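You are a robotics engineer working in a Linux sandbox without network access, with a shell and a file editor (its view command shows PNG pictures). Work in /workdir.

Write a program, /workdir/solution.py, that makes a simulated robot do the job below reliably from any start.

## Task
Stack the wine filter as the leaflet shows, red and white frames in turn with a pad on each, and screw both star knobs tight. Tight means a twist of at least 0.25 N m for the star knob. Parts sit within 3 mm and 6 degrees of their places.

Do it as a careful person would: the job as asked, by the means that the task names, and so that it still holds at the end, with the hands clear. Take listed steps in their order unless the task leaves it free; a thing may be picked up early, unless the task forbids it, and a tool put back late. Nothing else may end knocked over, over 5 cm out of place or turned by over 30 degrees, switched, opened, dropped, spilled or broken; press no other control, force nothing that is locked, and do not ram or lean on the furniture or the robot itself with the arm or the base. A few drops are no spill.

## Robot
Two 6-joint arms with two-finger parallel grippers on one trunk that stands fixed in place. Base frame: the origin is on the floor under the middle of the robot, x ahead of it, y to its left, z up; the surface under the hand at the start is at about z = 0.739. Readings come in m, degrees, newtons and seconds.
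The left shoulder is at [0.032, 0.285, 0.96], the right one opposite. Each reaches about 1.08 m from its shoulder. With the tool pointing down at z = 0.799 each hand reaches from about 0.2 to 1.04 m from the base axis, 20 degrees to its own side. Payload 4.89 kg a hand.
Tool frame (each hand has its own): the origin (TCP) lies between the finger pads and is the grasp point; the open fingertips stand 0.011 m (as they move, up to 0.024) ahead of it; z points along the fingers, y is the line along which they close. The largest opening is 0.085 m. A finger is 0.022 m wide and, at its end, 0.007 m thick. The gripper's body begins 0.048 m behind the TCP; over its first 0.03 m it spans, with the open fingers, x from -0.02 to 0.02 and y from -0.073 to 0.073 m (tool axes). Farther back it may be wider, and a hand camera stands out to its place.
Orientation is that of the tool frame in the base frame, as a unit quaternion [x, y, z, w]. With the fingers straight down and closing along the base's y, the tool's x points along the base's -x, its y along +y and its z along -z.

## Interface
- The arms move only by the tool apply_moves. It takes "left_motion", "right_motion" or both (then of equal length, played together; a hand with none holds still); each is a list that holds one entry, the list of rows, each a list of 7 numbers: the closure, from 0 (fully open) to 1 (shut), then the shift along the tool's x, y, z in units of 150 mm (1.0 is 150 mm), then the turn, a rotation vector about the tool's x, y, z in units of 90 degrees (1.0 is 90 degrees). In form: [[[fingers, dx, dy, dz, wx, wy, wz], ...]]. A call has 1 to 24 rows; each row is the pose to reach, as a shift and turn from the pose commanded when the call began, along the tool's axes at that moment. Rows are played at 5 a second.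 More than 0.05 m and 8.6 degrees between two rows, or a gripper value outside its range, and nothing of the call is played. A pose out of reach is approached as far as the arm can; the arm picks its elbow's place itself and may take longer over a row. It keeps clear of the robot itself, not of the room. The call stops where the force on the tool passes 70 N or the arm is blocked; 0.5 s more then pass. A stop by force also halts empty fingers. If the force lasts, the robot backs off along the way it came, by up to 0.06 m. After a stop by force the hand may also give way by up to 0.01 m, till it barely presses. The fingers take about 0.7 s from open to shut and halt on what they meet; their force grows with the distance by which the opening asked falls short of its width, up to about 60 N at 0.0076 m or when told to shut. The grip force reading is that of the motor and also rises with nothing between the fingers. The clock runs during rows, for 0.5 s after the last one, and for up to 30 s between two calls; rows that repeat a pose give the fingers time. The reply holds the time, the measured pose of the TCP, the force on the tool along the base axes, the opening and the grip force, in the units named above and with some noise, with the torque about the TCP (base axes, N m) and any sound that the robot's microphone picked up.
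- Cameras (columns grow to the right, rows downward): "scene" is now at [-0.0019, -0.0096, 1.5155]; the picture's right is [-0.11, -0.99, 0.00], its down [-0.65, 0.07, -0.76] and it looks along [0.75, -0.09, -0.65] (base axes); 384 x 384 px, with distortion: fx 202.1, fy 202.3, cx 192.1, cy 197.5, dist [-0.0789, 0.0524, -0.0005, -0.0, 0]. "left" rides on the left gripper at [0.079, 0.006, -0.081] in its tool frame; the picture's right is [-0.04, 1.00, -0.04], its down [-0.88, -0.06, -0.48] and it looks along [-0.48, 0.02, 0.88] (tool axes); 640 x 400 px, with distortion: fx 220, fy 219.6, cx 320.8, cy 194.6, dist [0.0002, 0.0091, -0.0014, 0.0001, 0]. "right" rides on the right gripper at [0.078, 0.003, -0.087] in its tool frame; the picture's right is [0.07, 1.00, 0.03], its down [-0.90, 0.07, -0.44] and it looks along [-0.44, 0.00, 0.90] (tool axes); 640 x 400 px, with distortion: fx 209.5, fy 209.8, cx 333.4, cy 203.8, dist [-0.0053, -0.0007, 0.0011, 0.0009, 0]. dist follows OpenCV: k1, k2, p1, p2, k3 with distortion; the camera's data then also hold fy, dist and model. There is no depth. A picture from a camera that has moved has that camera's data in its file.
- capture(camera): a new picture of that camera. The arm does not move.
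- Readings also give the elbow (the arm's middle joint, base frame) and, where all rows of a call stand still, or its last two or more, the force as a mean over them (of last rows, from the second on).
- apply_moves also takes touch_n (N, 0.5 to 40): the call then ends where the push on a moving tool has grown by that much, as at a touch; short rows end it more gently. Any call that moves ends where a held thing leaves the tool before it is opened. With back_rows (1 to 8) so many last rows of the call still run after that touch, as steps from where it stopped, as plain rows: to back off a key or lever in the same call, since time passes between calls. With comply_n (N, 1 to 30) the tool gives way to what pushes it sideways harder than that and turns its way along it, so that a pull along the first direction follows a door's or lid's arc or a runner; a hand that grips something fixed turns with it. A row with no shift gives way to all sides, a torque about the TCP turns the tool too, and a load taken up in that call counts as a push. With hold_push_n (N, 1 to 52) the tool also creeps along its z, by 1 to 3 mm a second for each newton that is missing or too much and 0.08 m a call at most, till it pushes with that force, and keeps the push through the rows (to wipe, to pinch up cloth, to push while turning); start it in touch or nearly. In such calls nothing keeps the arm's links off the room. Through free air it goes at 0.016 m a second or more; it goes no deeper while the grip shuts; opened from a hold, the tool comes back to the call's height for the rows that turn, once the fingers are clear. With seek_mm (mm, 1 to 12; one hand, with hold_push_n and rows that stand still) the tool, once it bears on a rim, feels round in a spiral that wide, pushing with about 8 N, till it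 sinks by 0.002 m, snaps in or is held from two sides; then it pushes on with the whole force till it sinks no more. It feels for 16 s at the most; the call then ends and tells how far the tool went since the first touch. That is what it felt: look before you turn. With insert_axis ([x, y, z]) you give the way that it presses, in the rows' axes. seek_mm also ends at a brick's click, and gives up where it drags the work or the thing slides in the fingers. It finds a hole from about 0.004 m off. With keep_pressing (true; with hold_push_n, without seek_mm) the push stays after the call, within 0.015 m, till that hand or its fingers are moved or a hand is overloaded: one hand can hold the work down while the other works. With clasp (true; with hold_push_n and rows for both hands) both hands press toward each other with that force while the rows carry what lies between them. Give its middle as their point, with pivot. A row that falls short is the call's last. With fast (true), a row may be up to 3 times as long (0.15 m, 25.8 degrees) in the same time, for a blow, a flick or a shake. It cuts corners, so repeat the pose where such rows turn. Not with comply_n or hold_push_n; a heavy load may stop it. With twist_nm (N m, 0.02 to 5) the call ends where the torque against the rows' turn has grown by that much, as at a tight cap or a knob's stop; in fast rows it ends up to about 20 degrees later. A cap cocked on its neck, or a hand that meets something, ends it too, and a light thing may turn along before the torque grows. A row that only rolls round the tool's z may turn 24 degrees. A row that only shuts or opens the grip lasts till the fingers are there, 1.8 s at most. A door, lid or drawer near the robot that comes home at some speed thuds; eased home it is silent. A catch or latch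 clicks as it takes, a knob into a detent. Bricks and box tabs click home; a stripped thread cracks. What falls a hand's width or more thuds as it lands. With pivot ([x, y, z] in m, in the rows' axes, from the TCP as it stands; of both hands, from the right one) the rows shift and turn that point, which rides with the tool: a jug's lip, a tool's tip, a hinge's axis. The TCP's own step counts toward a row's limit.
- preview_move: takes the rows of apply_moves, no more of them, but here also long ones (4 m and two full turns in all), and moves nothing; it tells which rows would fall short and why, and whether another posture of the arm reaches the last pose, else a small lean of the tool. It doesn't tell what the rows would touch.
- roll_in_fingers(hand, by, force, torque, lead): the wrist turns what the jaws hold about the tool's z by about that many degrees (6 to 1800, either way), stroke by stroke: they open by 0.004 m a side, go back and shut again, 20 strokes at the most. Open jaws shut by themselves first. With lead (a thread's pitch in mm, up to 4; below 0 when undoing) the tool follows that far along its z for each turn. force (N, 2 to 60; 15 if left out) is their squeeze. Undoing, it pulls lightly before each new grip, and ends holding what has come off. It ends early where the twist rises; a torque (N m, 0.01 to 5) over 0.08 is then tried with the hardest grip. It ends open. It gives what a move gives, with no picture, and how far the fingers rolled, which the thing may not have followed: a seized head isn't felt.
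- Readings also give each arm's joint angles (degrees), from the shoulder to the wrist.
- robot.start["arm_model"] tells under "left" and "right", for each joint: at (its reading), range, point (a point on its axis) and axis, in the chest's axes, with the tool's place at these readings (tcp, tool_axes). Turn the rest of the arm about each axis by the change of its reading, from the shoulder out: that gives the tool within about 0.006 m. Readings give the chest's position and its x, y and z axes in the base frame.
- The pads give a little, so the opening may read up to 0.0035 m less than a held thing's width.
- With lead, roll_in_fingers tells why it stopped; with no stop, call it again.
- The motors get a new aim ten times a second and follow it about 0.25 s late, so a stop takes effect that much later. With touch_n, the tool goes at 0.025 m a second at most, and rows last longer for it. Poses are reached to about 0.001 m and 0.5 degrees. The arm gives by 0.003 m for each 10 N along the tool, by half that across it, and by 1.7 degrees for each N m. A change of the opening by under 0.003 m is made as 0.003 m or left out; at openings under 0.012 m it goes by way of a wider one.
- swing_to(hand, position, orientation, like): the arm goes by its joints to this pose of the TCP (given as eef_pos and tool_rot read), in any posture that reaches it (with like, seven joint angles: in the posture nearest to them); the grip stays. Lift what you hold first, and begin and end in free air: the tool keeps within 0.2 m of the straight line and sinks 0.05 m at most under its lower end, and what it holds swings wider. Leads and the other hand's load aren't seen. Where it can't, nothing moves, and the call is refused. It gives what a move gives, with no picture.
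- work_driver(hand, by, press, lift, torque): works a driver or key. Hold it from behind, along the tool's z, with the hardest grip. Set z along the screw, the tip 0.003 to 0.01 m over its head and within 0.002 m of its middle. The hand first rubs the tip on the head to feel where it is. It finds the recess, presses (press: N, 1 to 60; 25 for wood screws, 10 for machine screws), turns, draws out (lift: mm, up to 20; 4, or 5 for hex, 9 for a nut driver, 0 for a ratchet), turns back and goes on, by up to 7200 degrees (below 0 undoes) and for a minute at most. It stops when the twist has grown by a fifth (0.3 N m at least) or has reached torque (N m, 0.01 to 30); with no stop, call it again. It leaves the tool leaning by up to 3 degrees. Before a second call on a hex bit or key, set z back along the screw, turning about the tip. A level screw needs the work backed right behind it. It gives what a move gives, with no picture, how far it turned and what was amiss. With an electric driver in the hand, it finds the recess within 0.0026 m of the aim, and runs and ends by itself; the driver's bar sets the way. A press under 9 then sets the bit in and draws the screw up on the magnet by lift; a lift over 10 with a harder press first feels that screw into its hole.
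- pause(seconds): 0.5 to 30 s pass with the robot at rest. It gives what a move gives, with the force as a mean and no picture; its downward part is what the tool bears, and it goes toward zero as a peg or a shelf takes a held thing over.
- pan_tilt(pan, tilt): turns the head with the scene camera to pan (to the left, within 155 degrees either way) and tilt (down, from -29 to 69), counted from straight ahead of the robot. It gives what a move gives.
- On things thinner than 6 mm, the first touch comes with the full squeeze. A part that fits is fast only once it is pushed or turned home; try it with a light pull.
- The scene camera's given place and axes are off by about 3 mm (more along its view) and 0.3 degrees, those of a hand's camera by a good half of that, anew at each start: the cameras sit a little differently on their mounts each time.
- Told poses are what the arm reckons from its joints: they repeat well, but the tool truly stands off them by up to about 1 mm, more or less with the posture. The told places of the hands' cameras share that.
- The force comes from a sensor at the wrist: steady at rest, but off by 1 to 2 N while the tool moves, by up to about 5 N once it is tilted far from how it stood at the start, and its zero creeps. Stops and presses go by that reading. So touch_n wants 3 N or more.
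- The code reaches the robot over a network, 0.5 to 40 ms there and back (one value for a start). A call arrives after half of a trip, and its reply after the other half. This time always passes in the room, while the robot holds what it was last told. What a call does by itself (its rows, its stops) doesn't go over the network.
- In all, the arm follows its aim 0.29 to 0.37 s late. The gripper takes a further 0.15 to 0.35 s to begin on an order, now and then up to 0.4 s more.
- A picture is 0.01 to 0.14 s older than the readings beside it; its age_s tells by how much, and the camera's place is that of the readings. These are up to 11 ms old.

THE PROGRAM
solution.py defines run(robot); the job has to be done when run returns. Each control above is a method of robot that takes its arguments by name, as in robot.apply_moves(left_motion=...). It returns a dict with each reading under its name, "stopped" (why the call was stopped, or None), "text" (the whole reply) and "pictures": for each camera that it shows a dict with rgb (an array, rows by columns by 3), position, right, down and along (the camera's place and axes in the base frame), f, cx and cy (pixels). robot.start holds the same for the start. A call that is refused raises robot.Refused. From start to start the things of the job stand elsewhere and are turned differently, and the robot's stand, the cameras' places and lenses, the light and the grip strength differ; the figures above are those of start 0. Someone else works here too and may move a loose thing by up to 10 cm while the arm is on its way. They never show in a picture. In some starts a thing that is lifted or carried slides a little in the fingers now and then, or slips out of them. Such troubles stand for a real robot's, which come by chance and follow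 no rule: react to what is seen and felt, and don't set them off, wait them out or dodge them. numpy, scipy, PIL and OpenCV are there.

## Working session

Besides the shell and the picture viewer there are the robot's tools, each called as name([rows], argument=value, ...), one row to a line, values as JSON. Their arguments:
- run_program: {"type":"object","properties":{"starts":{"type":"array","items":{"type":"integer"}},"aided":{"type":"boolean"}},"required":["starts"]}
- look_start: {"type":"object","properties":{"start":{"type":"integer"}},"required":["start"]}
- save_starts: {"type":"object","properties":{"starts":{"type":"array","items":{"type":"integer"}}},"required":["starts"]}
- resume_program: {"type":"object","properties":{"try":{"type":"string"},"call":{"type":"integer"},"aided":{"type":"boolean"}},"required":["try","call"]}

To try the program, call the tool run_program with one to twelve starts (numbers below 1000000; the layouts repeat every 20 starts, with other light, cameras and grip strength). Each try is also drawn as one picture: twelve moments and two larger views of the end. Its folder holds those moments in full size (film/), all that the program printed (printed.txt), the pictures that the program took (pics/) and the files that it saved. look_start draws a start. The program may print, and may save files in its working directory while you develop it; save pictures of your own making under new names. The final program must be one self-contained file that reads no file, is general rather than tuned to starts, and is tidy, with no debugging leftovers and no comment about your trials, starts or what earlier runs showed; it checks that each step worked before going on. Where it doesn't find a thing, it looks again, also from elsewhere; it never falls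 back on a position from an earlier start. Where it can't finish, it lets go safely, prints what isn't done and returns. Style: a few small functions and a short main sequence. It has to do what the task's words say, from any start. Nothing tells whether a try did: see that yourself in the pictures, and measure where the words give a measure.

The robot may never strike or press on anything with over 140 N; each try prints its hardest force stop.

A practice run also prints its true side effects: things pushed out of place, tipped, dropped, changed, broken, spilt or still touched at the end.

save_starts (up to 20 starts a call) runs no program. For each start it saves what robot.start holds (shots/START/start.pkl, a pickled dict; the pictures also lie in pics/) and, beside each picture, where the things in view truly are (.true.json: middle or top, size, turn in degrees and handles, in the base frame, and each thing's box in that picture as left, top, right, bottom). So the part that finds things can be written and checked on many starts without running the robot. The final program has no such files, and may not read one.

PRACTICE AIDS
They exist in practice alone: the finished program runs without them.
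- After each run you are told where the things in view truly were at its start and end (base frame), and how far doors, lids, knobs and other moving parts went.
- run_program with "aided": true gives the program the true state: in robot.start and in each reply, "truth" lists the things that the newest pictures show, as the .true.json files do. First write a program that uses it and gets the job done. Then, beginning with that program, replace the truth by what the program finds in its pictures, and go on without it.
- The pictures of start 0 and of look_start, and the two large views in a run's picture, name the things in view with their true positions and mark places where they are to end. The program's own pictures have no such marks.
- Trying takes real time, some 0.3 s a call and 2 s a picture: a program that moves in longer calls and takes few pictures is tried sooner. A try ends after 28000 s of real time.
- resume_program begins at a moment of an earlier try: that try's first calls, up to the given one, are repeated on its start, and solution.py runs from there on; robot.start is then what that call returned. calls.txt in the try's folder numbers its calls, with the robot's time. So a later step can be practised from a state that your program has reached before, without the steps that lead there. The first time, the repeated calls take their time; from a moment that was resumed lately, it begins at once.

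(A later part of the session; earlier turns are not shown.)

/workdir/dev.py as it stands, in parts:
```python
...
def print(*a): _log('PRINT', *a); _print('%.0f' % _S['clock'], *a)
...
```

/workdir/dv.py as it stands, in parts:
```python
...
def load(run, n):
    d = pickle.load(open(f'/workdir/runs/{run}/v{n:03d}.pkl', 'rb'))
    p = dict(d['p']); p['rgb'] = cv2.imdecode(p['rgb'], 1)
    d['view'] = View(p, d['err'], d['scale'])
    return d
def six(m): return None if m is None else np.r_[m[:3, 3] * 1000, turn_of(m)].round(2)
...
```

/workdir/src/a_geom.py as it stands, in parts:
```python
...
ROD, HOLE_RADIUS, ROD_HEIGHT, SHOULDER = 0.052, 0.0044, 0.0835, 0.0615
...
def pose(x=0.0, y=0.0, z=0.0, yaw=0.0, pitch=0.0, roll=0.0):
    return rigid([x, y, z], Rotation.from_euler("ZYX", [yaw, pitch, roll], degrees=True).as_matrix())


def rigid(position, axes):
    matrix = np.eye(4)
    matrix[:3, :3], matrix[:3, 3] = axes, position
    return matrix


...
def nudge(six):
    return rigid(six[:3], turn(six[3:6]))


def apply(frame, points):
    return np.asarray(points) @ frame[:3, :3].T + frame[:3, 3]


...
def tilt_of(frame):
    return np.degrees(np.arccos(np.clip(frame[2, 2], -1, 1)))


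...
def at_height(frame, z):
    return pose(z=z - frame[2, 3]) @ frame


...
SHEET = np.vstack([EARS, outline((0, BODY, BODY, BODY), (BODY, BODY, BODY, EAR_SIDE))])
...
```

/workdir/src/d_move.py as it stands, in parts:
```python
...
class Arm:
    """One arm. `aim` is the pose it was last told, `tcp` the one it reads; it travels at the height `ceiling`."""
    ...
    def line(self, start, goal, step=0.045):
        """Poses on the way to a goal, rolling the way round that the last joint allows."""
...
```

```bash
cd /workdir && cat src/b_vision.py src/c_small.py
```

```text
# ---------------------------------------------------------------- seeing

class View:
    """A picture, with its camera corrected by `error`: shift, turn, focal length and centre."""

    def __init__(self, picture, error, scale):
        self.picture, self.scale = picture, scale
        self.told = rigid(picture["position"], np.column_stack([picture[k] for k in ("right", "down", "along")]))
        self.rgb = np.asarray(picture["rgb"], np.float32)
        self.grain = np.median(np.abs(cv2.Laplacian(self.rgb[..., 1], -1)))
        self.correct(error)

    def correct(self, error):
        self.pose = self.told @ nudge(error)
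        self.eye = self.pose[:3, 3]
        self.focal = np.array([self.picture["f"], self.picture["fy"]]) * (1 + error[6])
        self.centre = np.array([self.picture["cx"], self.picture["cy"]]) + error[7:9]

    def pixels(self, points):
        local = (points - self.eye) @ self.pose[:3, :3]
        x, y = np.moveaxis(np.clip(local[..., :2] / np.maximum(local[..., 2:], 1e-6), -2.5, 2.5), -1, 0)
        k1, k2, p1, p2, k3 = self.picture["dist"]
        r2 = np.minimum(x * x + y * y, 3.5)
        gain = 1 + r2 * (k1 + r2 * (k2 + r2 * k3))
        bent = [x * gain + 2 * p1 * x * y + p2 * (r2 + 2 * x * x), y * gain + p1 * (r2 + 2 * y * y) + 2 * p2 * x * y]
        return np.stack(bent, -1) * self.focal + self.centre

    def shows(self, points, margin=4):
        uv = self.pixels(points)
        return np.all((uv > margin) & (uv < np.array(self.rgb.shape[1::-1]) - 1 - margin), -1)

    def colours(self, points):
        uv = self.pixels(points).astype(np.float32)
        sampled = cv2.remap(self.rgb, uv.reshape(len(uv), -1, 2), None, cv2.INTER_CUBIC, borderMode=cv2.BORDER_REPLICATE)
        return np.maximum(sampled, 0).reshape(points.shape)

    def on_level(self, points, z):
        """Where the points appear to lie on the level plane at height z."""
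        return self.eye + (points - self.eye) * (z - self.eye[2]) / (points[..., 2:] - self.eye[2])


def grid(frame, half, step):
    ticks = np.arange(-round(half / step), round(half / step) + 1) * step
    return apply(frame, np.stack([*np.meshgrid(ticks, ticks), np.zeros((len(ticks),) * 2)], -1))


def summit(before, top, after):
    return 0.5 * (before - after) / np.minimum(before + after - 2 * top, -1e-9)


def peaks(score, points, least):
    """Places and values of the local maxima of a score over a grid, best first."""
    tops = (score > least) & (score == ndimage.maximum_filter(score, 7))
    j, i = np.array(np.nonzero(tops[1:-1, 1:-1])) + 1
    across = summit(score[j, i - 1], score[j, i], score[j, i + 1])[:, None] * (points[0, 1] - points[0, 0])
    along = summit(score[j - 1, i], score[j, i], score[j + 1, i])[:, None] * (points[1, 0] - points[0, 0])
    order = np.argsort(-score[j, i])
    return (points[j, i] + across + along)[order], score[j, i][order]


def darkness(colours):
    return -np.log(colours.max(-1) + 20)


def brassiness(colours):
    return 1.5 * np.log(colours[..., :2].mean(-1) + 20) - np.log(colours[..., 2] + 20)


def discs(view, frame, half, radius, least, shade=darkness, fineness=3):
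    """Middles of round patches on the plane of `frame` that stand out in the given shade."""
    points = grid(frame, half + 1.6 * radius, radius / fineness)
    reach = norm(grid(pose(), 1.6 * radius, radius / fineness), axis=-1) / radius
    window = (reach <= 1.6) / np.sum(reach <= 1.6)
    model = np.clip(3 * (1 - reach), -0.5, 0.5)
    model -= np.sum(model * window)
    model /= np.sqrt(np.sum(model ** 2 * window))
    image = shade(view.colours(points))
    image -= image.mean()
    spread = cv2.filter2D(image ** 2, -1, window) - cv2.filter2D(image, -1, window) ** 2
    score = cv2.filter2D(image, -1, model * window) / np.sqrt(np.abs(spread) + 0.03 ** 2) * view.shows(points)
    inner = slice(len(reach) // 2, -(len(reach) // 2))
    return peaks(score[inner, inner], points[inner, inner], least)[0]


def edge_offsets(view, frame, edges, width):
    """How far along its normal each outline point has a clear edge; NaN where it has none."""
    steps = np.arange(-width - 0.001, width + 0.00101, 0.00025)
    points, normals = edges[:, 0] * view.scale, edges[:, 1]
    lines = points[:, None] + steps[:, None] * normals[:, None]
    aside = np.cross(normals, [0, 0, 0.0008])[:, None]
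    colours = np.mean([view.colours(apply(frame, lines + k * aside)) for k in (-1, 0, 1)], 0)
    slope = norm(ndimage.gaussian_filter1d(colours, 1.5, axis=1, order=1), axis=2)
    crest = (slope == ndimage.maximum_filter1d(slope, 5, axis=1)) & (np.abs(steps) <= width)
    crest &= slope > np.maximum(0.8 + 0.2 * view.grain, 2 * np.percentile(slope, 20, axis=1, keepdims=True))
    best = np.argmax(crest * slope * np.exp(-(steps / width) ** 2), 1)
    rows = np.arange(len(best))
    offsets = steps[best] + 0.00025 * summit(*(slope[rows, best + k] for k in (-1, 0, 1)))
    return np.where(crest.any(1) & view.shows(apply(frame, points)), offsets, np.nan)


def support(view, frame, edges, within=0.0012):
    """The share of an outline that the picture bears out."""
    return np.mean(np.abs(edge_offsets(view, frame, edges, 1.5 * within)) < within)


def ports(view, frame, width):
    """The dark corner ports found near their places: their numbers and their pixels."""
    found = {k: discs(view, frame @ pose(*port * view.scale), width, PORT_RADIUS, 0.8, fineness=10)
             for k, port in enumerate(PORTS)}
    numbers = [k for k in found if len(found[k])]
    return numbers, view.pixels(np.reshape([found[k][0] for k in numbers], (-1, 3)))


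def solve(view, guess, slack, dots, seen, rims=np.zeros((0, 3)), lines=np.zeros((0, 3))):
    """The pose near a guess that lays dots on their pixels and rim points on their lines in the picture."""
    def misfit(x):
        frame = guess @ nudge(x * slack)
        off_line = np.sum(view.pixels(apply(frame, rims)) * lines[:, :2], 1) - lines[:, 2]
        off_dot = (view.pixels(apply(frame, dots)) - seen).ravel()
        return np.r_[np.arcsinh(off_line / 0.4), 8 * np.arcsinh(off_dot), x]

    return guess @ nudge(least_squares(misfit, np.zeros(6), method="lm", max_nfev=400).x * slack)


def refine(view, kind, guess, slack, widths=(0.005, 0.002, 0.001, 0.001)):
    """Fit a part by its ports and by those top edges that cannot be mistaken for the foot of their wall."""
    frame, edges = guess, EDGES[kind]
    for width in widths:
        sight = apply(inv(frame), view.eye) - edges[:, 0] * view.scale
        wall = np.sum(sight * edges[:, 1], 1) / sight[:, 2] * THICK[kind]
        offsets = edge_offsets(view, frame, edges, width)
        clear = np.isfinite(offsets) & ((wall < 0.0004) | (wall > 0.002 + 1.2 * width))
        rims, normals = edges[clear, 0] * view.scale, edges[clear, 1]
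        found = rims + offsets[clear, None] * normals
        here = view.pixels(apply(frame, found))
        across = (view.pixels(apply(frame, found + np.cross(normals, [0, 0, 0.001]))) - here)[:, ::-1] * [1, -1]
        across /= norm(across, axis=1, keepdims=True)
        numbers, seen = ports(view, frame, width + 0.001) if kind in FRAMES + ("pad",) else ([], np.zeros((0, 2)))
        frame = solve(view, guess, np.array(slack), PORTS[numbers] * view.scale, seen,
                      rims, np.c_[across, np.sum(across * here, 1)])
    return frame


def squares(view, ground, half=FIELD):
    """Poses of all squares of four ports, each in both of its directions."""
    spots = discs(view, ground, half, PORT_RADIUS, 0.7)[:120]
    tree, known = cKDTree(spots), set()
    for a, b in tree.query_pairs(3.5 * PORT):
        middle, arm = (spots[a] + spots[b]) / 2, (spots[a] - spots[b]) / 2
        side = np.cross([0, 0, 1], arm)
        misses, (c, d) = tree.query([middle + side, middle - side])
        if norm(arm) < 1.2 * PORT or misses.max() > 0.012 or frozenset((a, b, c, d)) in known:
            continue
        known.add(frozenset((a, b, c, d)))
        seen, dots = view.pixels(spots[[a, c, b, d]]), PORTS * view.scale
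        frame = solve(view, pose(*middle, yaw_of(arm) - 45), np.array([0.03] * 3 + [8] * 3), dots, seen)
        if np.abs(view.pixels(apply(frame, dots)) - seen).max() < 0.7 and tilt_of(frame) < 35:
            yield frame, frame @ pose(yaw=90)


def contours(image, faint):
    """The slopes of an image, evened out so that strong and weak edges count alike."""
    slopes = np.dstack(np.gradient(cv2.GaussianBlur(image, (0, 0), 1)))
    strength = cv2.GaussianBlur(np.sum(slopes ** 2, -1), (0, 0), 3)
    return np.float32(slopes / np.sqrt(strength + faint ** 2)[..., None])


def plate_shapes(view, ground, half):
    """Rough poses of whatever has the outline of the pressure plate, the likeliest first."""
    points, yaws, scores = grid(ground, half, 0.002), np.arange(0, 180, 4), []
    slants = np.complex64(contours(darkness(view.colours(points)), 0.01) @ [1j, 1]) ** 2
    for yaw in yaws:
        places, normals = apply(pose(yaw=yaw), EDGES["plate"]).swapaxes(0, 1)[..., :2]
        kernel = np.zeros((75, 75), np.complex64)
        kernel[tuple(np.round(places * view.scale / 0.002 + 37).astype(int).T[::-1])] = (normals @ [1, 1j]) ** 2
        scores.append(sum(cv2.filter2D(part(slants), -1, part(kernel)) for part in (np.real, np.imag)) / len(places))
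    spots = peaks(np.max(scores, 0) * view.shows(points), points, 0.4)[0][:10]
    nearest = cKDTree(points.reshape(-1, 3)).query(spots)[1]
    return [rigid(spot, ground[:3, :3]) @ pose(yaw=yaw) for spot, yaw in zip(spots, yaws[np.argmax(scores, 0).flat[nearest]])]


def rim_colour(view, frame):
    return np.median(view.colours(apply(frame, view.scale * (SHEET[:, 0] - 0.004 * SHEET[:, 1]))), 0)


def find_plate(view, ground, half=FIELD, least=0.75):
    """The pressure plate is the one sheet with neither ports nor windows."""
    for guess in plate_shapes(view, ground, half):
        frame = refine(view, "plate", guess, [0.01] * 3 + [3] * 3)
        red, _, blue = rim_colour(view, frame)
        if (support(view, frame, SHEET) > least and support(view, frame, WINDOWS) < 0.5
                and len(ports(view, frame, 0.003)[0]) < 2 and red < 1.5 * blue):
            return [Thing("plate", frame)]
    return []


def find_sheets(view, ground):
    """Frames and pads, known by their four ports."""
    things = []
    for both in squares(view, ground):
        frame = max(both, key=lambda f: support(view, f, EARS))
        red, green, _ = rim_colour(view, frame)
        if support(view, frame, EARS) > 0.3 and support(view, frame, SHEET) > 0.45:
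            kind = "red" if red > 1.5 * green else "white" if support(view, frame, WINDOWS) > 0.6 else "pad"
            things.append(Thing(kind, frame))
    return things


def find_washers(view, ground, half=FIELD):
    """Washers, as if they lay at the height of `ground`."""
    things = []
    for spot in discs(view, ground, half, WASHER_RADIUS, 0.55, brassiness, 6)[:12]:
        frame = refine(view, "washer", rigid(spot, ground[:3, :3]), [0.005, 0.005, 0, 0, 0, 0], (0.003, 0.001))
        if support(view, frame, EDGES["washer"]) > 0.7 and is_brass(view, frame):
            things.append(Thing("washer", frame))
    return things


def is_brass(view, frame):
    inside, outside = (brassiness(view.colours(apply(frame, radius * circle(36)))) for radius in (0.008, 0.0155))
    return np.median(inside) > np.percentile(outside, 85) + 0.12


def triangulate_washer(views, guess):
    rays = [(view.eye, washer.pose[:3, 3] - view.eye) for view in views for washer in find_washers(view, guess, 0.022)]
    if len(rays) < 2:
        return None
    middle = least_squares(lambda p: np.concatenate([np.cross(p - eye, ray) / norm(ray) for eye, ray in rays]), guess[:3, 3])
    return Thing("washer", rigid(middle.x, guess[:3, :3])) if np.abs(middle.fun).max() < 0.002 else None


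def knob_sketch(view, knob):
    """How dark a knob looks on the level plane through its middle: walls dark, level faces lighter."""
    image, face = np.zeros((91, 91), np.uint8), 240 - 90 * abs(knob[2, 2])
    layers = [(z, STAR, 255) for z in np.linspace(-0.002, STAR_HALF - 0.0015, 10)]
    layers += [(z, STAR * (1.1 + 80 * z), face) for z in np.linspace(-STAR_HALF, -0.0025, 6)]
    layers += [(z, HUB, 255) for z in np.linspace(-HUB_END + 0.0005, -STAR_HALF - 0.0005, 15)]
    layers += [(STAR_HALF - 0.0007, 0.92 * STAR, face), (-HUB_END, HUB, face), (-HUB_END - 0.0001, 0.45 * HUB, 255)]
    towards = apply(inv(knob), view.eye)[2]
    for z, shape, value in sorted(layers, key=lambda layer: layer[0] * towards):
        points = view.on_level(apply(knob, (shape + [0, 0, z]) * view.scale), knob[2, 3]) - knob[:3, 3]
        cv2.fillPoly(image, [np.int32(np.round(16 * (points[:, :2] / SKETCH_STEP + 45)))], value, shift=4)
    return image.astype(np.float32)


def fit_knob(views, place, floors):
    """Score and pose of the best knob near a place: upright, on its side or upside down on one of the floors."""
    patch = grid(pose(*place), 0.07, SKETCH_STEP)
    images = [contours(darkness(view.colours(patch)), 0.04) for view in views]

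    def match(yaw, roll):
        knob = pose(*place, yaw, roll=roll)
        heights = np.add(floors, KNOB_HEIGHT[roll] * views[0].scale)
        spots = np.vstack([grid(pose(*place[:2], z), 0.02, SKETCH_STEP) for z in heights])
        score = 0
        for view, image in zip(views, images):
            fits = cv2.matchTemplate(image, contours(knob_sketch(view, knob), 20), cv2.TM_CCOEFF_NORMED)
            lookup = (view.on_level(spots, place[2]) - patch[0, 0])[..., :2] / SKETCH_STEP - 45
            score += cv2.remap(fits, np.float32(lookup), None, cv2.INTER_LINEAR) / len(views)
        return score.max(), yaw, roll, pose(*spots.reshape(-1, 3)[score.argmax()], yaw, roll=roll)

    trials = [(yaw, roll) for roll in KNOB_HEIGHT for yaw in range(0, 360 if roll == 90 else 60, 12)]
    _, yaw, roll, _ = max(itertools.starmap(match, trials), key=first)
    score, _, _, knob = max((match(yaw + change, roll) for change in range(-8, 9, 2)), key=first)
    return score, knob


def find_knobs(view, ground, floors):
    things = []
    for spot in discs(view, ground @ pose(z=0.006), FIELD, 0.019, 0.45, fineness=6)[:16]:
        shade = darkness(view.colours(grid(pose(*spot), 0.035, 0.002)))
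        clear_of_fingers = view.pixels(spot)[1] < view.centre[1]
        if clear_of_fingers and np.percentile(shade, 98) > np.median(shade) + 0.25:
            score, knob = fit_knob([view], spot, floors)
            if score > KNOB_SCORE:
                things.append(Thing("knob", knob))
    return things


def first_colour(view, sheet):
    """The leaflet's top row has two frames, one each side of its middle. The left one comes first."""
    points = grid(sheet, 0.27, 0.002)
    colours, height = view.colours(points), points[..., 2] - sheet[2, 3]
    ink = np.abs(cv2.Laplacian(darkness(colours), -1)) > 0.25
    red = ndimage.binary_opening(colours[..., 0] > 1.7 * colours[..., 1] + 12)
    red_columns = np.nonzero(red & (np.abs(height - 0.205) < 0.035))[1]
    ink_columns = np.nonzero(ink & (np.abs(height - 0.125) < 0.035))[1]
    if min(len(red_columns), len(ink_columns)) < 15:
        return None
    return "red" if np.median(red_columns) < np.median(ink_columns) else "white"
```

```bash
cd /workdir && python3 dv.py 014_start49 full 2 1 50 51 52 53 54 67 && ls runs/014_start49 | grep -v "^v"; python3 - <<'E'
import pickle
for n in (48,50,51,52,53,54):
    d=pickle.load(open(f'/workdir/runs/014_start49/v{n:03d}.pkl','rb'))
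    print(n,d['clock'],d['ctx'])
    t=d['truth']
    if n==50: print(str(t)[:1500])
E
```

```text
calls.txt
film
film.png
log.txt
pics
printed.txt
solution.py
48 421.9 ['add', 'thread_on', 'see_held']
50 440.4 ['add', 'seated', 'see_fitted']
[{'name': 'red filter frame', 'centre': [0.757, -0.168, 0.771], 'size': [0.133, 0.084, 0.012], 'yaw': 76.0, 'tilt': 0, 'foot_top_z': [0.765, 0.777]}, {'name': 'filter pad', 'centre': [0.758, -0.169, 0.794], 'size': [0.133, 0.084, 0.004], 'yaw': -104.0, 'tilt': 0, 'foot_top_z': [0.792, 0.796]}, {'name': 'white filter frame', 'centre': [0.758, -0.169, 0.818], 'size': [0.133, 0.084, 0.012], 'yaw': -104.0, 'tilt': 0, 'foot_top_z': [0.812, 0.824]}, {'name': 'filter pad', 'centre': [0.758, -0.169, 0.779], 'size': [0.133, 0.084, 0.004], 'yaw': 76.0, 'tilt': 0, 'foot_top_z': [0.777, 0.781]}, {'name': 'red filter frame', 'centre': [0.757, -0.168, 0.802], 'size': [0.133, 0.084, 0.012], 'yaw': -104.0, 'tilt': 0, 'foot_top_z': [0.796, 0.808]}, {'name': 'filter pad', 'centre': [0.922, 0.011, 0.759], 'size': [0.133, 0.084, 0.004], 'yaw': -33.0, 'tilt': 0, 'foot_top_z': [0.757, 0.761]}, {'name': 'white filter frame', 'centre': [0.758, -0.168, 0.787], 'size': [0.133, 0.084, 0.012], 'yaw': -104.0, 'tilt': 0, 'foot_top_z': [0.781, 0.792]}, {'name': 'filter pad', 'centre': [0.758, -0.168, 0.81], 'size': [0.133, 0.084, 0.004], 'yaw': 76.0, 'tilt': 0, 'foot_top_z': [0.808, 0.812]}, {'name': 'pressure plate', 'centre': [0.886, -0.207, 0.76], 'size': [0.133, 0.084, 0.026], 'yaw': 40.0, 'tilt': 0, 'foot_top_z': [0.747, 0.773]}, {'name': 'washer', 'centre': [0.833, -0.054, 0.756], 'size': [0.024, 0.024, 0.002], 'yaw': -103.0, 'tilt': 0, 'foot_top_z': [0.755, 0.758]}, {'name': 'washer', 'centre': [0.7
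51 449.1 ['add', 'examine']
52 477.0 ['add', 'thread_on', 'see_held']
53 482.0 ['add', 'thread_on', 'see_held']
54 494.8 ['add', 'seated', 'see_fitted']
```

View /workdir/m.png

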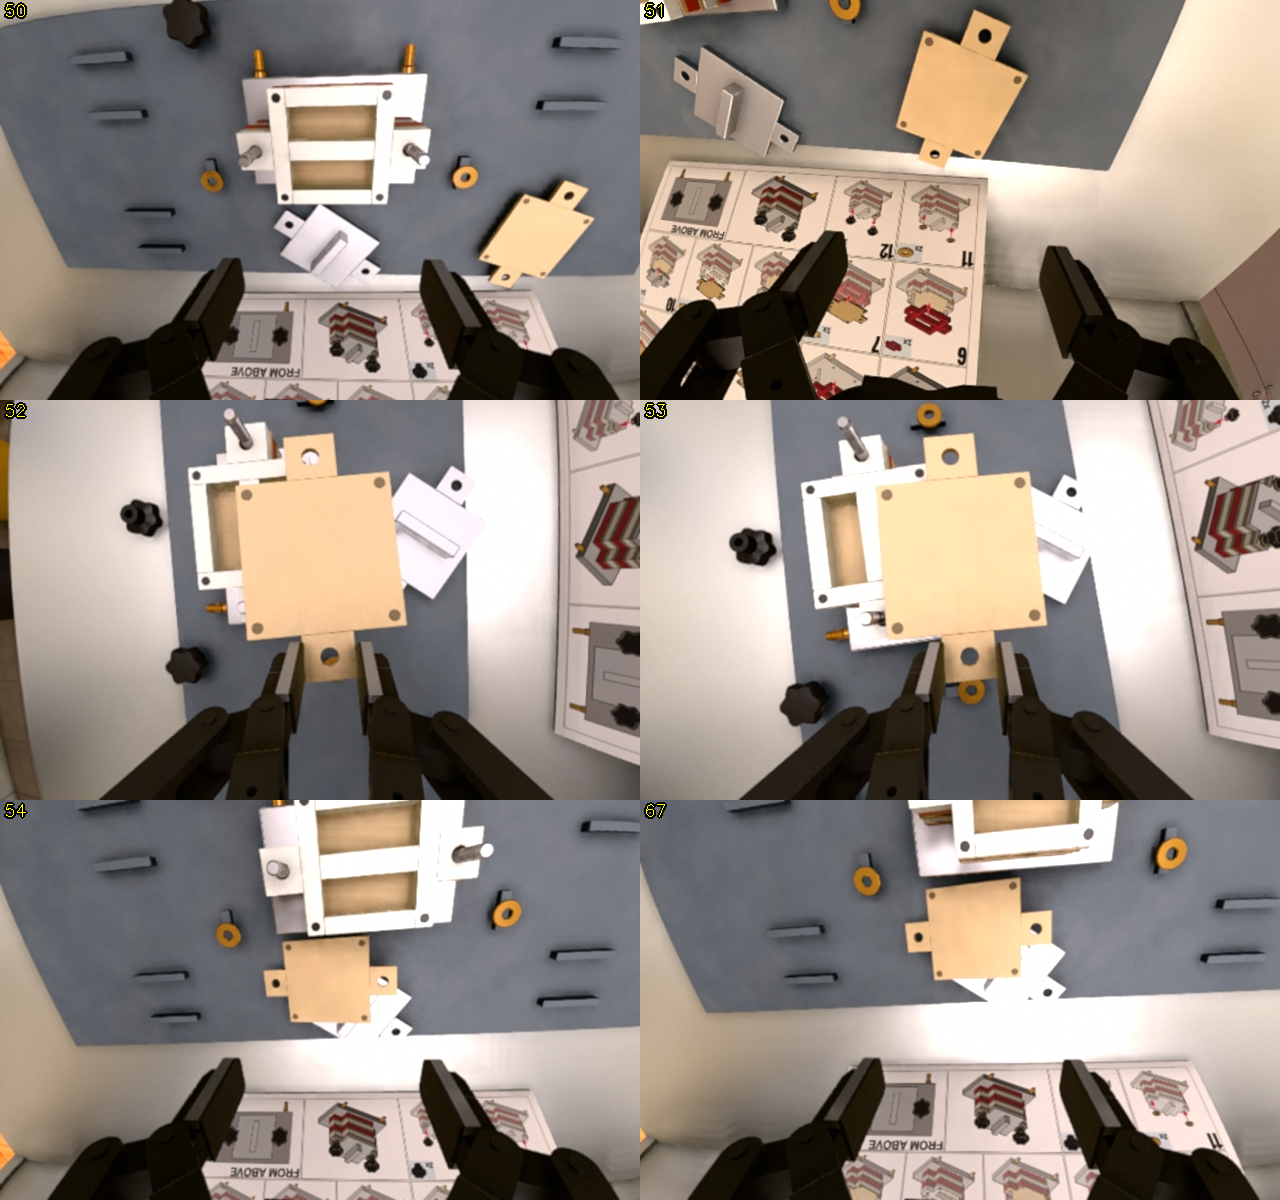

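```bash
cd /workdir && cat dv.py | head -40; grep -n "" runs/014_start49/calls.txt | awk -F'[ \t]+' '{print}' | grep -E " 4(6[4-9]|7[0-9])\.[0-9]" | cut -c1-260 | head
```

```text
# dev helpers: load views saved by dev.py
import glob, pickle, sys
for f in sorted(glob.glob('/workdir/src/*.py')): exec(open(f).read())
np.set_printoptions(suppress=True, linewidth=200, precision=2)
def load(run, n):
    d = pickle.load(open(f'/workdir/runs/{run}/v{n:03d}.pkl', 'rb'))
    p = dict(d['p']); p['rgb'] = cv2.imdecode(p['rgb'], 1)
    d['view'] = View(p, d['err'], d['scale'])
    return d
def six(m): return None if m is None else np.r_[m[:3, 3] * 1000, turn_of(m)].round(2)
def crop(d, point=None, half=70, zoom=3, marks=()):
    v = d['view']; im = np.uint8(v.rgb)
    if point is None:
        return cv2.resize(im, None, fx=zoom, fy=zoom, interpolation=cv2.INTER_CUBIC)
    c = np.round(v.pixels(np.asarray(point)))
    im = cv2.getRectSubPix(im, (2 * half + 1, 2 * half + 1), tuple(map(float, c)))
    im = cv2.resize(im, None, fx=zoom, fy=zoom, interpolation=cv2.INTER_CUBIC)
    for pts, col in marks:
        for u in v.pixels(np.asarray(pts)):
            cv2.circle(im, tuple(np.int32(np.round(((u - c + half + 0.5) * zoom - 0.5) * 8))), 8, col, -1, cv2.LINE_AA, 3)
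    return im
def sheet(ims, cols, out='m.png', labels=None):
    h = max(i.shape[0] for i in ims); w = max(i.shape[1] for i in ims)
    rows = -(-len(ims) // cols); big = np.zeros((rows * h, cols * w, 3), np.uint8)
    for k, i in enumerate(ims):
        i = i.copy()
        if labels: cv2.putText(i, str(labels[k]), (4, 16), 0, 0.55, (0, 0, 0), 3); cv2.putText(i, str(labels[k]), (4, 16), 0, 0.55, (255, 255, 0), 1)
        big[k // cols * h:k // cols * h + i.shape[0], k % cols * w:k % cols * w + i.shape[1]] = i
    cv2.imwrite('/workdir/' + out, big[..., ::-1])
if __name__ == '__main__':
    # dv.py run mode(full|base|tip) cols zoom n n n
    run, mode, cols, zoom = sys.argv[1], sys.argv[2], int(sys.argv[3]), float(sys.argv[4])
    ns = [int(a) for a in sys.argv[5:]]; ims = []
    for n in ns:
        d = load(run, n)
        ims.append(crop(d, None if mode == 'full' else apply(d['base'], [0, 0, 0.05]) if mode == 'base' else apply(d['tcp'], [0, 0, 0.02]), 110 if mode == 'base' else 60, zoom))
    sheet(ims, cols, labels=ns)
210:210 464.7 s apply_moves
211:211 466.7 s apply_moves
212:212 468.8 s apply_moves
213:213 473.0 s apply_moves
214:214 477.0 s apply_moves
215:215 477.0 s capture
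216:216 479.4 s apply_moves
```

```bash
cd /workdir && cat > t20.py <<'E'
from dv import *
d=load('014_start49',52); base=d['base']; kind,held=d['held']; s=d['scale']
class R: start=pickle.load(open('shots/0/start.pkl','rb'))
arm=Arm(R,'right')
thing=base@nudge(np.r_[-.2135,.1157,-.004,0,-.5,-109.3])
for th in (thing,thing@pose(yaw=180)):
    t=th@inv(held); print(six(inv(base)@t))
    if abs((inv(base)@t)[1,3]-.0564)<.005: start=rigid(apply(base,[-.2306,.0533,.1502]),t[:3,:3])
over=at_height(d['tcp'],base[2,3]+.15)
for p in arm.line(start,over):
    q=inv(base)@p@held
    pts=apply(q,SHEET[:,0]*s)
    dist=[ (np.hypot(pts[:,0]-x*s,pts[:,1]).min()*1000).round() for x in (ROD,-ROD)]
    print(six(q)[:3],'tilt %.0f'%tilt_of(q),'low %.0f'%(pts[:,2].min()*1000-4),dist)
E
python3 t20.py
```

```text
[-234.06   57.36   15.14 -136.3   -96.79  -24.03]
[-193.11  174.27   14.61   94.12 -132.84   17.22]
[-194.8   107.06  130.  ] tilt 3 low 123 [np.float64(228.0), np.float64(132.0)]
[-180.    101.66  128.51] tilt 6 low 118 [np.float64(209.0), np.float64(119.0)]
[-165.75   95.52  126.65] tilt 9 low 113 [np.float64(190.0), np.float64(105.0)]
[-152.17   88.69  124.47] tilt 12 low 108 [np.float64(172.0), np.float64(90.0)]
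[-139.37   81.26  122.06] tilt 15 low 103 [np.float64(155.0), np.float64(74.0)]
[-127.42   73.33  119.49] tilt 18 low 98 [np.float64(140.0), np.float64(58.0)]
[-116.38   64.98  116.84] tilt 20 low 93 [np.float64(128.0), np.float64(42.0)]
[-106.32   56.35  114.19] tilt 23 low 87 [np.float64(114.0), np.float64(26.0)]
[-97.25  47.54 111.62] tilt 25 low 82 [np.float64(98.0), np.float64(12.0)]
[-89.18  38.68 109.21] tilt 26 low 77 [np.float64(87.0), np.float64(2.0)]
[-82.09  29.9  107.03] tilt 28 low 72 [np.float64(79.0), np.float64(3.0)]
[-75.96  21.32 105.15] tilt 29 low 69 [np.float64(71.0), np.float64(9.0)]
[-70.72  13.07 103.63] tilt 30 low 66 [np.float64(67.0), np.float64(19.0)]
[-66.32   5.26 102.5 ] tilt 31 low 64 [np.float64(67.0), np.float64(27.0)]
[-62.67  -1.99 101.8 ] tilt 31 low 63 [np.float64(62.0), np.float64(33.0)]
[-59.66  -8.59 101.55] tilt 32 low 63 [np.float64(61.0), np.float64(33.0)]
[-57.18 -14.43 101.76] tilt 31 low 63 [np.float64(64.0), np.float64(26.0)]
[-55.11 -19.46 102.42] tilt 31 low 64 [np.float64(68.0), np.float64(21.0)]
[-53.32 -23.6  103.52] tilt 30 low 66 [np.float64(68.0), np.float64(19.0)]
[-51.68 -26.81 105.02] tilt 29 low 68 [np.float64(64.0), np.float64(16.0)]
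[-50.06 -29.06 106.87] tilt 28 low 72 [np.float64(58.0), np.float64(11.0)]
[-48.31 -30.35 109.03] tilt 27 low 77 [np.float64(52.0), np.float64(10.0)]
[-46.31 -30.68 111.43] tilt 25 low 82 [np.float64(47.0), np.float64(13.0)]
[-43.94 -30.08 113.99] tilt 23 low 87 [np.float64(45.0), np.float64(16.0)]
[-41.08 -28.61 116.64] tilt 21 low 92 [np.float64(43.0), np.float64(13.0)]
[-37.62 -26.31 119.3 ] tilt 18 low 97 [np.float64(37.0), np.float64(10.0)]
[-33.48 -23.29 121.89] tilt 15 low 103 [np.float64(28.0), np.float64(10.0)]
[-28.57 -19.62 124.32] tilt 13 low 108 [np.float64(19.0), np.float64(12.0)]
[-22.85 -15.42 126.52] tilt 10 low 113 [np.float64(11.0), np.float64(16.0)]
[-16.25 -10.8  128.42] tilt 7 low 118 [np.float64(4.0), np.float64(8.0)]
[ -8.76  -5.91 129.95] tilt 3 low 123 [np.float64(3.0), np.float64(2.0)]
[ -0.37  -0.86 131.05] tilt 0 low 127 [np.float64(12.0), np.float64(13.0)]
```

```bash
cd /workdir && awk '/===== 11 knob/,0' runs/014_start42/log.txt | grep -v "joints allow" | grep -v "\['thread_on'\]  " | cut -c1-190 | head -130
```

```text
 586.7  add> ===== 11 knob cpu 64
 593.3   examine v73 knob [  13.6 -118.8    1.3    0.     0.    88.1] -> [   4.  -120.7   -8.2    0.     0.    86.1]
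 593.3   plan left cost 1 tip [ 0.  0. -6.] lean 0 place None
 601.9      . l ['pick']  [   3.9 -120.5    8.8] lag [-0.   0.2  0.5] [ 0.2 -0.1  0. ] F [ 0.4  0.1 -0.4] w 0.044
 603.7   pick 0.0307 [-0. -0. -0.]
 607.7    see_held v74 [0. 0. 0. 0. 0. 0.] at [ 51.71   0.06 114.1 ] yaw -60.00 tilt 0.2
 611.5      . l ['thread_on'] TOUCH [ 52.1   0.1 113.9] lag [0.2 0.1 0. ] [0.  0.2 0. ] F [ 0.8 -0.3 -1.1] w 0.0307
 611.5    see_held v75 [0. 0. 0. 0. 0. 0.] at [52.11  0.02 97.4 ] yaw -60.00 tilt 0.2
 615.1      . l ['start_thread']  [ 51.9  -1.3 113.3] lag [-0.  -1.3  0. ] [-0.3  0.   0. ] F [-1.2 -3.7  3.1] w 0.0307 T [0.08 0.07 0.01] yaw 35.9
 676.3    ROLL ['fingers rolled: 840.0', 'strokes: 6'] [ 51.8  -0.8 108.8  -0.6  -0.9 -60.2] [ 0.4  0.  -1. ] [ 0.    0.04 -0.01] 0.0456
 735.9    ROLL ['fingers rolled: 840.0', 'strokes: 6'] [ 51.6  -0.7 106.7   0.2  -0.  -60. ] [ 0.5  0.  -1.1] [0.01 0.08 0.03] 0.0456
 801.0    STOP the twist at the wrist rose to the torque asked for
 801.0    ROLL ['fingers rolled: 692.0', 'strokes: 7', 'stopped: the twist at the wrist rose to the torque asked for'] [ 51.6  -0.8 104.6   0.9  -0.5  62.2] [ 0.6 -0.1 -1.1] [0.04 0.07 0.  ]
 809.4       . l ['wrench']  [ 51.6  -0.6 104.7] lag [-0.1  0.2  0. ] [-0.   0.   0.1] F [-4.7 -3.7 25. ] w 0.0313 T [0.13 0.34 0.08] yaw 141.6
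 813.2       . l ['wrench'] SHORT [51.8 -0.7 91.4] lag [0. 0. 0.] [0. 0. 0.] F [-0.2  0.1 -1.1] w 0.0477
 813.2    wrench 0.07
 822.6       . l ['wrench']  [51.9 -0.3 90.7] lag [0.  0.4 0. ] [-0.2 -0.4  0.6] F [-4.1 -2.5 27.1] w 0.0332 T [0.1  0.26 0.23] yaw 142.1
 826.3       . l ['wrench']  [52.1  3.5 87.4] lag [ 0.2  4.2 -4. ] [ 0.6 -1.  -0.6] F [ 1.7 10.  15.8] w 0.0499
 826.3    wrench 0.21
 828.1       . l ['wrench']  [53.4  2.3 90.4] lag [ 1.5  3.  -1. ] [ 0.7 -0.7 -0.1] F [ 1.9  3.9 22.9] w 0.0353
 829.8     STOP stopped in row 7 (left hand): the torque grew by the amount asked; the commanded pose is now the measured one
 829.8       . l ['wrench'] TOUCH [53.4  2.3 90.4] lag [0. 0. 0.] [ 0.  0. -0.] F [ 0.3 -0.   2.2] w 0.0353 T [-0.05  0.02 -0.03] yaw 155.5
 832.6    wrench 0.4
 835.9    LOGERR TypeError('<lambda>() takes 3 positional arguments but 4 were given')
 842.5       . l ['feel_top'] TOUCH [ 52.3   0.1 119. ] lag [ 0.4  0.1 -0. ] [ 0.  -0.2  0.1] F [-0.2  0.  -0.8] w 0.0
 842.5    feel_top 0.3
 842.5  add> ===== 12 knob cpu 67
 851.5   examine v79 knob [  93.2 -169.2  -20.2  129.   125.6    0. ] -> [  92.9 -169.   -20.2  131.1  123.3    0. ]
 851.5   plan left cost 111 tip [3. 5. 0.] lean 30 place [   0.9 -257.3  -11.3  -79.8  -83.1  111.8]
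 860.6      . l ['pick']  [  88.2 -171.2   -0.6] lag [ 0.2  0.3 -0.3] [ 0.1  0.1 -0.1] F [-1.7  1.4 -1.7] w 0.0431
 862.4   pick 0.0307 [-0. -0.  0.]
 868.3    STOP stopped in row 18 (left hand): the held thing left the tool; the commanded pose is now the measured one
 868.3   PRINT star knob: it left the fingers
 873.3    LOGERR TypeError('<lambda>() takes 3 positional arguments but 4 were given')
 880.2       . l ['feel_top']  [-51.9   0.4 113.2] lag [-0.   0.4 -0.5] [-0.1 -0.2  0. ] F [-0.1 -0.2 -1.5] w 0.0
 880.2    feel_top -5.5
 889.2   examine v83 knob [  97.1 -165.9  -20.2  129.4  125.1    0. ] -> None
 897.5   examine v86 knob [ 105.7 -228.7  -10.7   78.9  161.8    0. ] -> [ 105.9 -229.7  -20.2   78.9  161.8    0. ]
 897.5   plan right cost 111 tip [6. 0. 0.] lean 30 place [   7.6 -256.7  -11.3   36.    84.7  -36. ]
 911.1      . r ['pick']  [ 108.9 -233.3    0.3] lag [-0.4  0.8  0.6] [ 0.  -0.3 -0.2] F [ 0.1 -1.3  0.8] w 0.044
 913.5   pick 0.0313 [-0.  0.  0.]
 923.0      . r ['put_down'] TOUCH [  -6.  -241.8   -3.4] lag [ 0.3  0.5 -0. ] [ 0.  -0.1 -0. ] F [-0.5  3.6 -1.2] w 0.0307
 938.3   examine v89 knob [   7.6 -256.7  -11.3   36.    84.7  -36. ] -> [   0.9 -262.5  -11.3   85.1   34.4   34.4]
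 938.3   plan right cost 80 tip [  0. -12.  -0.] lean 0 place [   7.6 -256.7  -11.3   89.    15.6   15.6]
 951.7      . r ['pick']  [   0.1 -262.1    0.1] lag [-0.7  0.4  0.4] [ 0.2  0.2 -0.1] F [-0.5 -0.1  0.2] w 0.0471
 954.1   pick 0.0357 [ 0. -0. -0.]
 962.4      . r ['put_down'] TOUCH [   7.2 -256.3    0.3] lag [-0.4  0.4 -0. ] [ 0.  -0.1  0.3] F [-1.4 -0.1 -0.1] w 0.0357
 977.6   examine v92 knob [   7.6 -256.7  -11.3   89.    15.6   15.6] -> [   7.7 -257.   -11.3   89.    15.7   15.7]
 977.6   plan right cost 81 tip [  0. -12.  -0.] lean 0 place [   7.6 -256.7  -11.3   88.3   20.3   20.3]
 991.0      . r ['pick']  [   7.8 -257.1   -0.8] lag [ 0.1 -0.2 -0.5] [-0.1  0.1 -0.1] F [-0.9 -0.1  0.2] w 0.0468
 992.8   pick 0.0353 [ 0. -0. -0.]
1000.3      . r ['put_down'] TOUCH [   7.9 -256.2   -0.6] lag [0.2 0.5 0. ] [-0.2  0.2 -0.1] F [-0.4 -0.5  0.1] w 0.0353
1015.6   examine v95 knob [   7.6 -256.7  -11.3   88.3   20.3   20.3] -> [   8.4 -255.9  -11.3   88.3   20.4   20.4]
1015.6   plan right cost 80 tip [  0. -12.  -0.] lean 0 place [   7.6 -256.7  -11.3   87.5   25.    25. ]
1029.3      . r ['pick']  [   8.3 -255.6   -0.5] lag [-0.1  0.4 -0.2] [0.1 0.1 0. ] F [-1.7  0.6 -0.4] w 0.0468
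1031.7   pick 0.0353 [ 0. -0.  0.]
1039.1      . r ['put_down'] TOUCH [   7.4 -256.2   -0.8] lag [-0.2  0.5  0. ] [-0.1  0.2 -0.1] F [-0.8 -0.   0. ] w 0.0353
1054.3   examine v98 knob [   7.6 -256.7  -11.3   87.5   25.    25. ] -> [   8.  -256.   -11.3   87.4   25.1   25.1]
1054.3   plan right cost 80 tip [  0. -12.  -0.] lean 0 place [   7.6 -256.7  -11.3   86.4   29.7   29.7]
1060.1      . l ['pick']  [-604.4 -241.7  257.2] lag [-0.7  2.  -2.3] [-0.2  0.1 -0. ] F [-0.4 -0.2 -1.1] w 0.0853
1067.8      . r ['pick']  [   8.1 -255.8   -0.4] lag [ 0.1  0.2 -0.1] [0.2 0.1 0.1] F [-0.3 -0.2  0.5] w 0.0468
1069.5   pick 0.0357 [ 0. -0.  0.]
1077.0      . r ['put_down'] TOUCH [   7.7 -256.1   -0.4] lag [ 0.1  0.5 -0. ] [-0.2 -0.1 -0. ] F [-0.5  0.1 -0.3] w 0.0357
1092.3   examine v101 knob [   7.6 -256.7  -11.3   86.4   29.7   29.7] -> [   7.6 -256.2  -11.3   86.4   29.8   29.8]
1092.3   plan right cost 80 tip [  0. -12.  -0.] lean 0 place [   7.6 -256.7  -11.3   85.2   34.3   34.3]
1105.7      . r ['pick']  [   8.2 -255.    -0.8] lag [ 0.6  1.1 -0.5] [-0.2  0.3 -0.1] F [-0.7 -0.4 -0.3] w 0.0468
1107.7   pick 0.0353 [ 0. -0.  0.]
1115.2      . r ['put_down'] TOUCH [   7.7 -256.1   -0.4] lag [ 0.1  0.5 -0. ] [-0.1 -0.3 -0.3] F [-0.7  0.   0.1] w 0.0353
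1117.0   PRINT star knob: it does not come to lie so that it can be fitted
1127.0    LOGERR TypeError('<lambda>() takes 3 positional arguments but 4 were given')
1133.9       . l ['feel_top']  [-51.8   0.7 113.7] lag [0.1 0.7 0. ] [-0.   0.2 -0.1] F [ 0.1 -0.7 -0.9] w 0.0
1133.9    feel_top -5.0
1142.9   examine v105 knob [   7.6 -256.7  -11.3   85.2   34.3   34.3] -> [   8.8 -256.5  -11.3   85.1   34.4   34.4]
1142.9   plan right cost 81 tip [  0. -12.  -0.] lean 0 place [   7.6 -256.7  -11.3   89.    15.6   15.6]
1156.3      . r ['pick']  [   8.9 -255.6   -1.2] lag [ 0.1  0.9 -0.9] [0.2 0.1 0.2] F [-0.6 -0.5 -0.9] w 0.0468
1158.1   pick 0.0353 [ 0. -0. -0.]
1166.3      . r ['put_down'] TOUCH [   7.6 -256.2   -0.8] lag [-0.   0.4 -0. ] [0.2 0.  0.1] F [-1.6 -0.5 -0.4] w 0.0353
1181.5   examine v108 knob [   7.6 -256.7  -11.3   89.    15.6   15.6] -> [   8.4 -256.1  -11.3   88.8   17.3   17.3]
1181.5   plan right cost 81 tip [  0. -12.  -0.] lean 0 place [   7.6 -256.7  -11.3   88.1   21.9   21.9]
1194.9      . r ['pick']  [   8.5 -255.9    0.1] lag [0.1 0.2 0.4] [-0.1 -0.  -0.2] F [-0.9  0.8  0. ] w 0.0468
1196.7   pick 0.0357 [-0. -0. -0.]
1201.0    STOP stopped in row 1 (right hand): the held thing left the tool; the commanded pose is now the measured one
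1201.0   PRINT star knob: it left the fingers
1211.1    LOGERR TypeError('<lambda>() takes 3 positional arguments but 4 were given')
1218.0       . l ['feel_top']  [-52.1   0.6 113.3] lag [-0.2  0.6 -0.4] [-0.1  0.1  0. ] F [-0.1 -0.2 -1.1] w 0.0
1218.0    feel_top -5.4
1227.0   examine v112 knob [   8.4 -256.1  -11.3   88.8   17.3   17.3] -> [ -11.2 -232.6  -11.3   89.8   -7.8   -7.8]
1227.0   plan left cost 82 tip [  0. -12.  -0.] lean 0 place [   7.6 -256.7  -11.3   87.1  -26.7  -26.7]
1234.4      . l ['pick']  [ -11.7 -233.2    0.1] lag [-0.5 -0.6  0.4] [-0.1  0.  -0.1] F [ 0.3 -0.3 -0.9] w 0.0471
1236.4   pick 0.0344 [ 0. -0. -0.]
1244.6      . l ['put_down'] TOUCH [   8.  -256.6    0.2] lag [ 0.4  0.  -0. ] [ 0.1  0.2 -0. ] F [ 0.3  0.1 -0.6] w 0.0344
1255.1   examine v115 knob [   7.6 -256.7  -11.3   87.1  -26.7  -26.7] -> [  10.4 -258.1  -11.3   84.7  -35.9  -35.9]
1255.1   plan left cost 80 tip [  0. -12.  -0.] lean 0 place [   7.6 -256.7  -11.3   86.   -31.4  -31.4]
1263.0      . l ['pick']  [  10.7 -258.3   -0.4] lag [ 0.4 -0.2 -0.1] [-0.1  0.   0.1] F [-0.2 -0.5 -0.9] w 0.0471
1264.8   pick 0.0344 [-0. -0.  0.]
1272.5      . l ['put_down'] TOUCH [   7.9 -256.1   -0.4] lag [ 0.2  0.5 -0. ] [-0.1 -0.1 -0.1] F [ 0.3 -0.2 -1.4] w 0.0344
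1283.1   examine v118 knob [   7.6 -256.7  -11.3   86.   -31.4  -31.4] -> [  15.4 -256.2  -11.3   68.3   70.8   70.8]
1283.1   plan right cost 114 tip [ 0. -6. -6.] lean 30 place [   7.6 -256.7   -8.2   -0.     0.    37.9]
1296.0      . r ['pick']  [  20.6 -255.4    1.7] lag [-0.3  0.5 -0.4] [-0.2 -0.2 -0.1] F [-0.4 -0.8 -0.3] w 0.0471
1298.2   pick 0.0344 [ 0. -0.  0.]
1307.6      . r ['put_down'] TOUCH [  -0.5 -246.1    2.6] lag [ 0.1 -0.1 -0. ] [0.1 0.  0. ] F [-1.4  2.9 -0.6] w 0.0344
1322.6   examine v121 knob [   7.6 -256.7   -8.2   -0.     0.    37.9] -> [  14.1 -263.6  -11.3   18.6  117.6  117.6]
1322.6   plan right cost 117 tip [ 0. -6. -6.] lean 30 place [   7.6 -256.7   -8.2   -0.     0.    47.9]
1338.2      . r ['pick']  [  15.5 -257.6    1.9] lag [-0.3  0.8 -0.2] [-0.2 -0.1 -0.1] F [-1.1  0.6 -0.9] w 0.0471
1340.2   pick 0.0357 [ 0. -0.  0.]
1351.8      . r ['put_down'] TOUCH [  -2.1 -247.6   -3.5] lag [ 0.3  0.  -0. ] [ 0.1 -0.1 -0.1] F [-0.3  3.3 -0.9] w 0.0357
1367.2   examine v124 knob [   7.6 -256.7   -8.2   -0.     0.    47.9] -> [   8.5 -258.2   -8.2    0.     0.   108. ]
1367.2   plan left cost 0 tip [ 0.  0. -6.] lean 0 place None
1374.9      . l ['pick']  [   8.2 -257.5    8.3] lag [-0.4  0.8 -0. ] [-0.  -0.1  0.1] F [ 0.2 -0.  -0.8] w 0.0431
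1376.9   pick 0.0307 [-0. -0.  0.]
1381.4    see_held v125 [ 0.  0.  0. -0.  0.  0.] at [-52.32   0.47 114.3 ] yaw -59.98 tilt 0.1
1384.5      . l ['thread_on'] TOUCH [-52.4   0.  119.1] lag [-0.4  0.   0. ] [-0.  -0.1  0. ] F [-0.5 -0.4 -1.1] w 0.0307
1384.5    see_held v126 [ 0.  0.  0. -0.  0.  0.] at [-52.35   0.07 102.6 ] yaw -59.98 tilt 0.1
1388.1      . l ['thread_on'] TOUCH [-52.1   0.7 119.2] lag [-0.4  0.2  0. ] [-0.  -0.1  0. ] F [-0.2  0.  -0.1] w 0.0307
1388.1    see_held v127 [ 0.  0.  0. -0.  0.  0.] at [-52.1    0.76 102.7 ] yaw -59.98 tilt 0.1
1391.8      . l ['thread_on'] TOUCH [-52.2  -1.4 119.3] lag [-0.7 -0.6  0. ] [-0.  -0.1  0. ] F [-0.  -0.5 -0.4] w 0.0307
1391.8    see_held v128 [ 0.  0.  0. -0.  0.  0.] at [-52.24  -1.34 102.8 ] yaw -59.98 tilt 0.1
1395.7      . l ['thread_on'] TOUCH [-53.7   0.8 117.7] lag [-0.8  0.4  0. ] [-0.  -0.1  0. ] F [-0.6 -0.2 -2.5] w 0.0307
1395.7    see_held v129 [ 0.  0.  0. -0.  0.  0.] at [-53.7    0.87 101.2 ] yaw -59.98 tilt 0.1
1399.2      . l ['thread_on'] TOUCH [-52.6   0.  119.2] lag [-0.6  0.1  0. ] [-0.  -0.1  0. ] F [-0.  -0.1 -1. ] w 0.0307
1399.2    see_held v130 [ 0.  0.  0. -0.  0.  0.] at [-52.55   0.09 102.7 ] yaw -59.98 tilt 0.1
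1402.9      . l ['thread_on'] TOUCH [-52.2   0.3 119.2] lag [-0.5 -0.2  0. ] [-0.  -0.1  0. ] F [ 0.1 -0.3 -0.1] w 0.0307
1402.9    see_held v131 [ 0.  0.  0. -0.  0.  0.] at [-52.23   0.36 102.7 ] yaw -59.98 tilt 0.1
1406.6      . l ['thread_on'] TOUCH [-52.3  -0.9 119.1] lag [-0.7 -0.1  0. ] [-0.  -0.1  0. ] F [-0.1 -0.6 -0.9] w 0.0307
1406.6    see_held v132 [ 0.  0.  0. -0.  0.  0.] at [-52.31  -0.83 102.6 ] yaw -59.98 tilt 0.1
1410.2      . l ['thread_on'] TOUCH [-53.4   0.2 119.2] lag [-0.5 -0.2  0. ] [-0.  -0.1  0. ] F [-0.4 -0.1 -0.3] w 0.0307
1410.2    see_held v133 [ 0.  0.  0. -0.  0.  0.] at [-53.34   0.24 102.7 ] yaw -59.98 tilt 0.1
1413.9      . l ['thread_on'] TOUCH [-51.1  -0.  119. ] lag [-0.3 -0.5  0. ] [-0.  -0.1  0. ] F [-0.3 -0.1 -0.7] w 0.0307
1413.9    see_held v134 [ 0.  0.  0. -0.  0.  0.] at [-51.05  -0.02 102.5 ] yaw -59.98 tilt 0.1
1417.7      . l ['thread_on'] TOUCH [-53.   -1.2 119.3] lag [-0.5 -0.   0. ] [-0.  -0.1  0. ] F [-0.  -0.2 -0.1] w 0.0307
```

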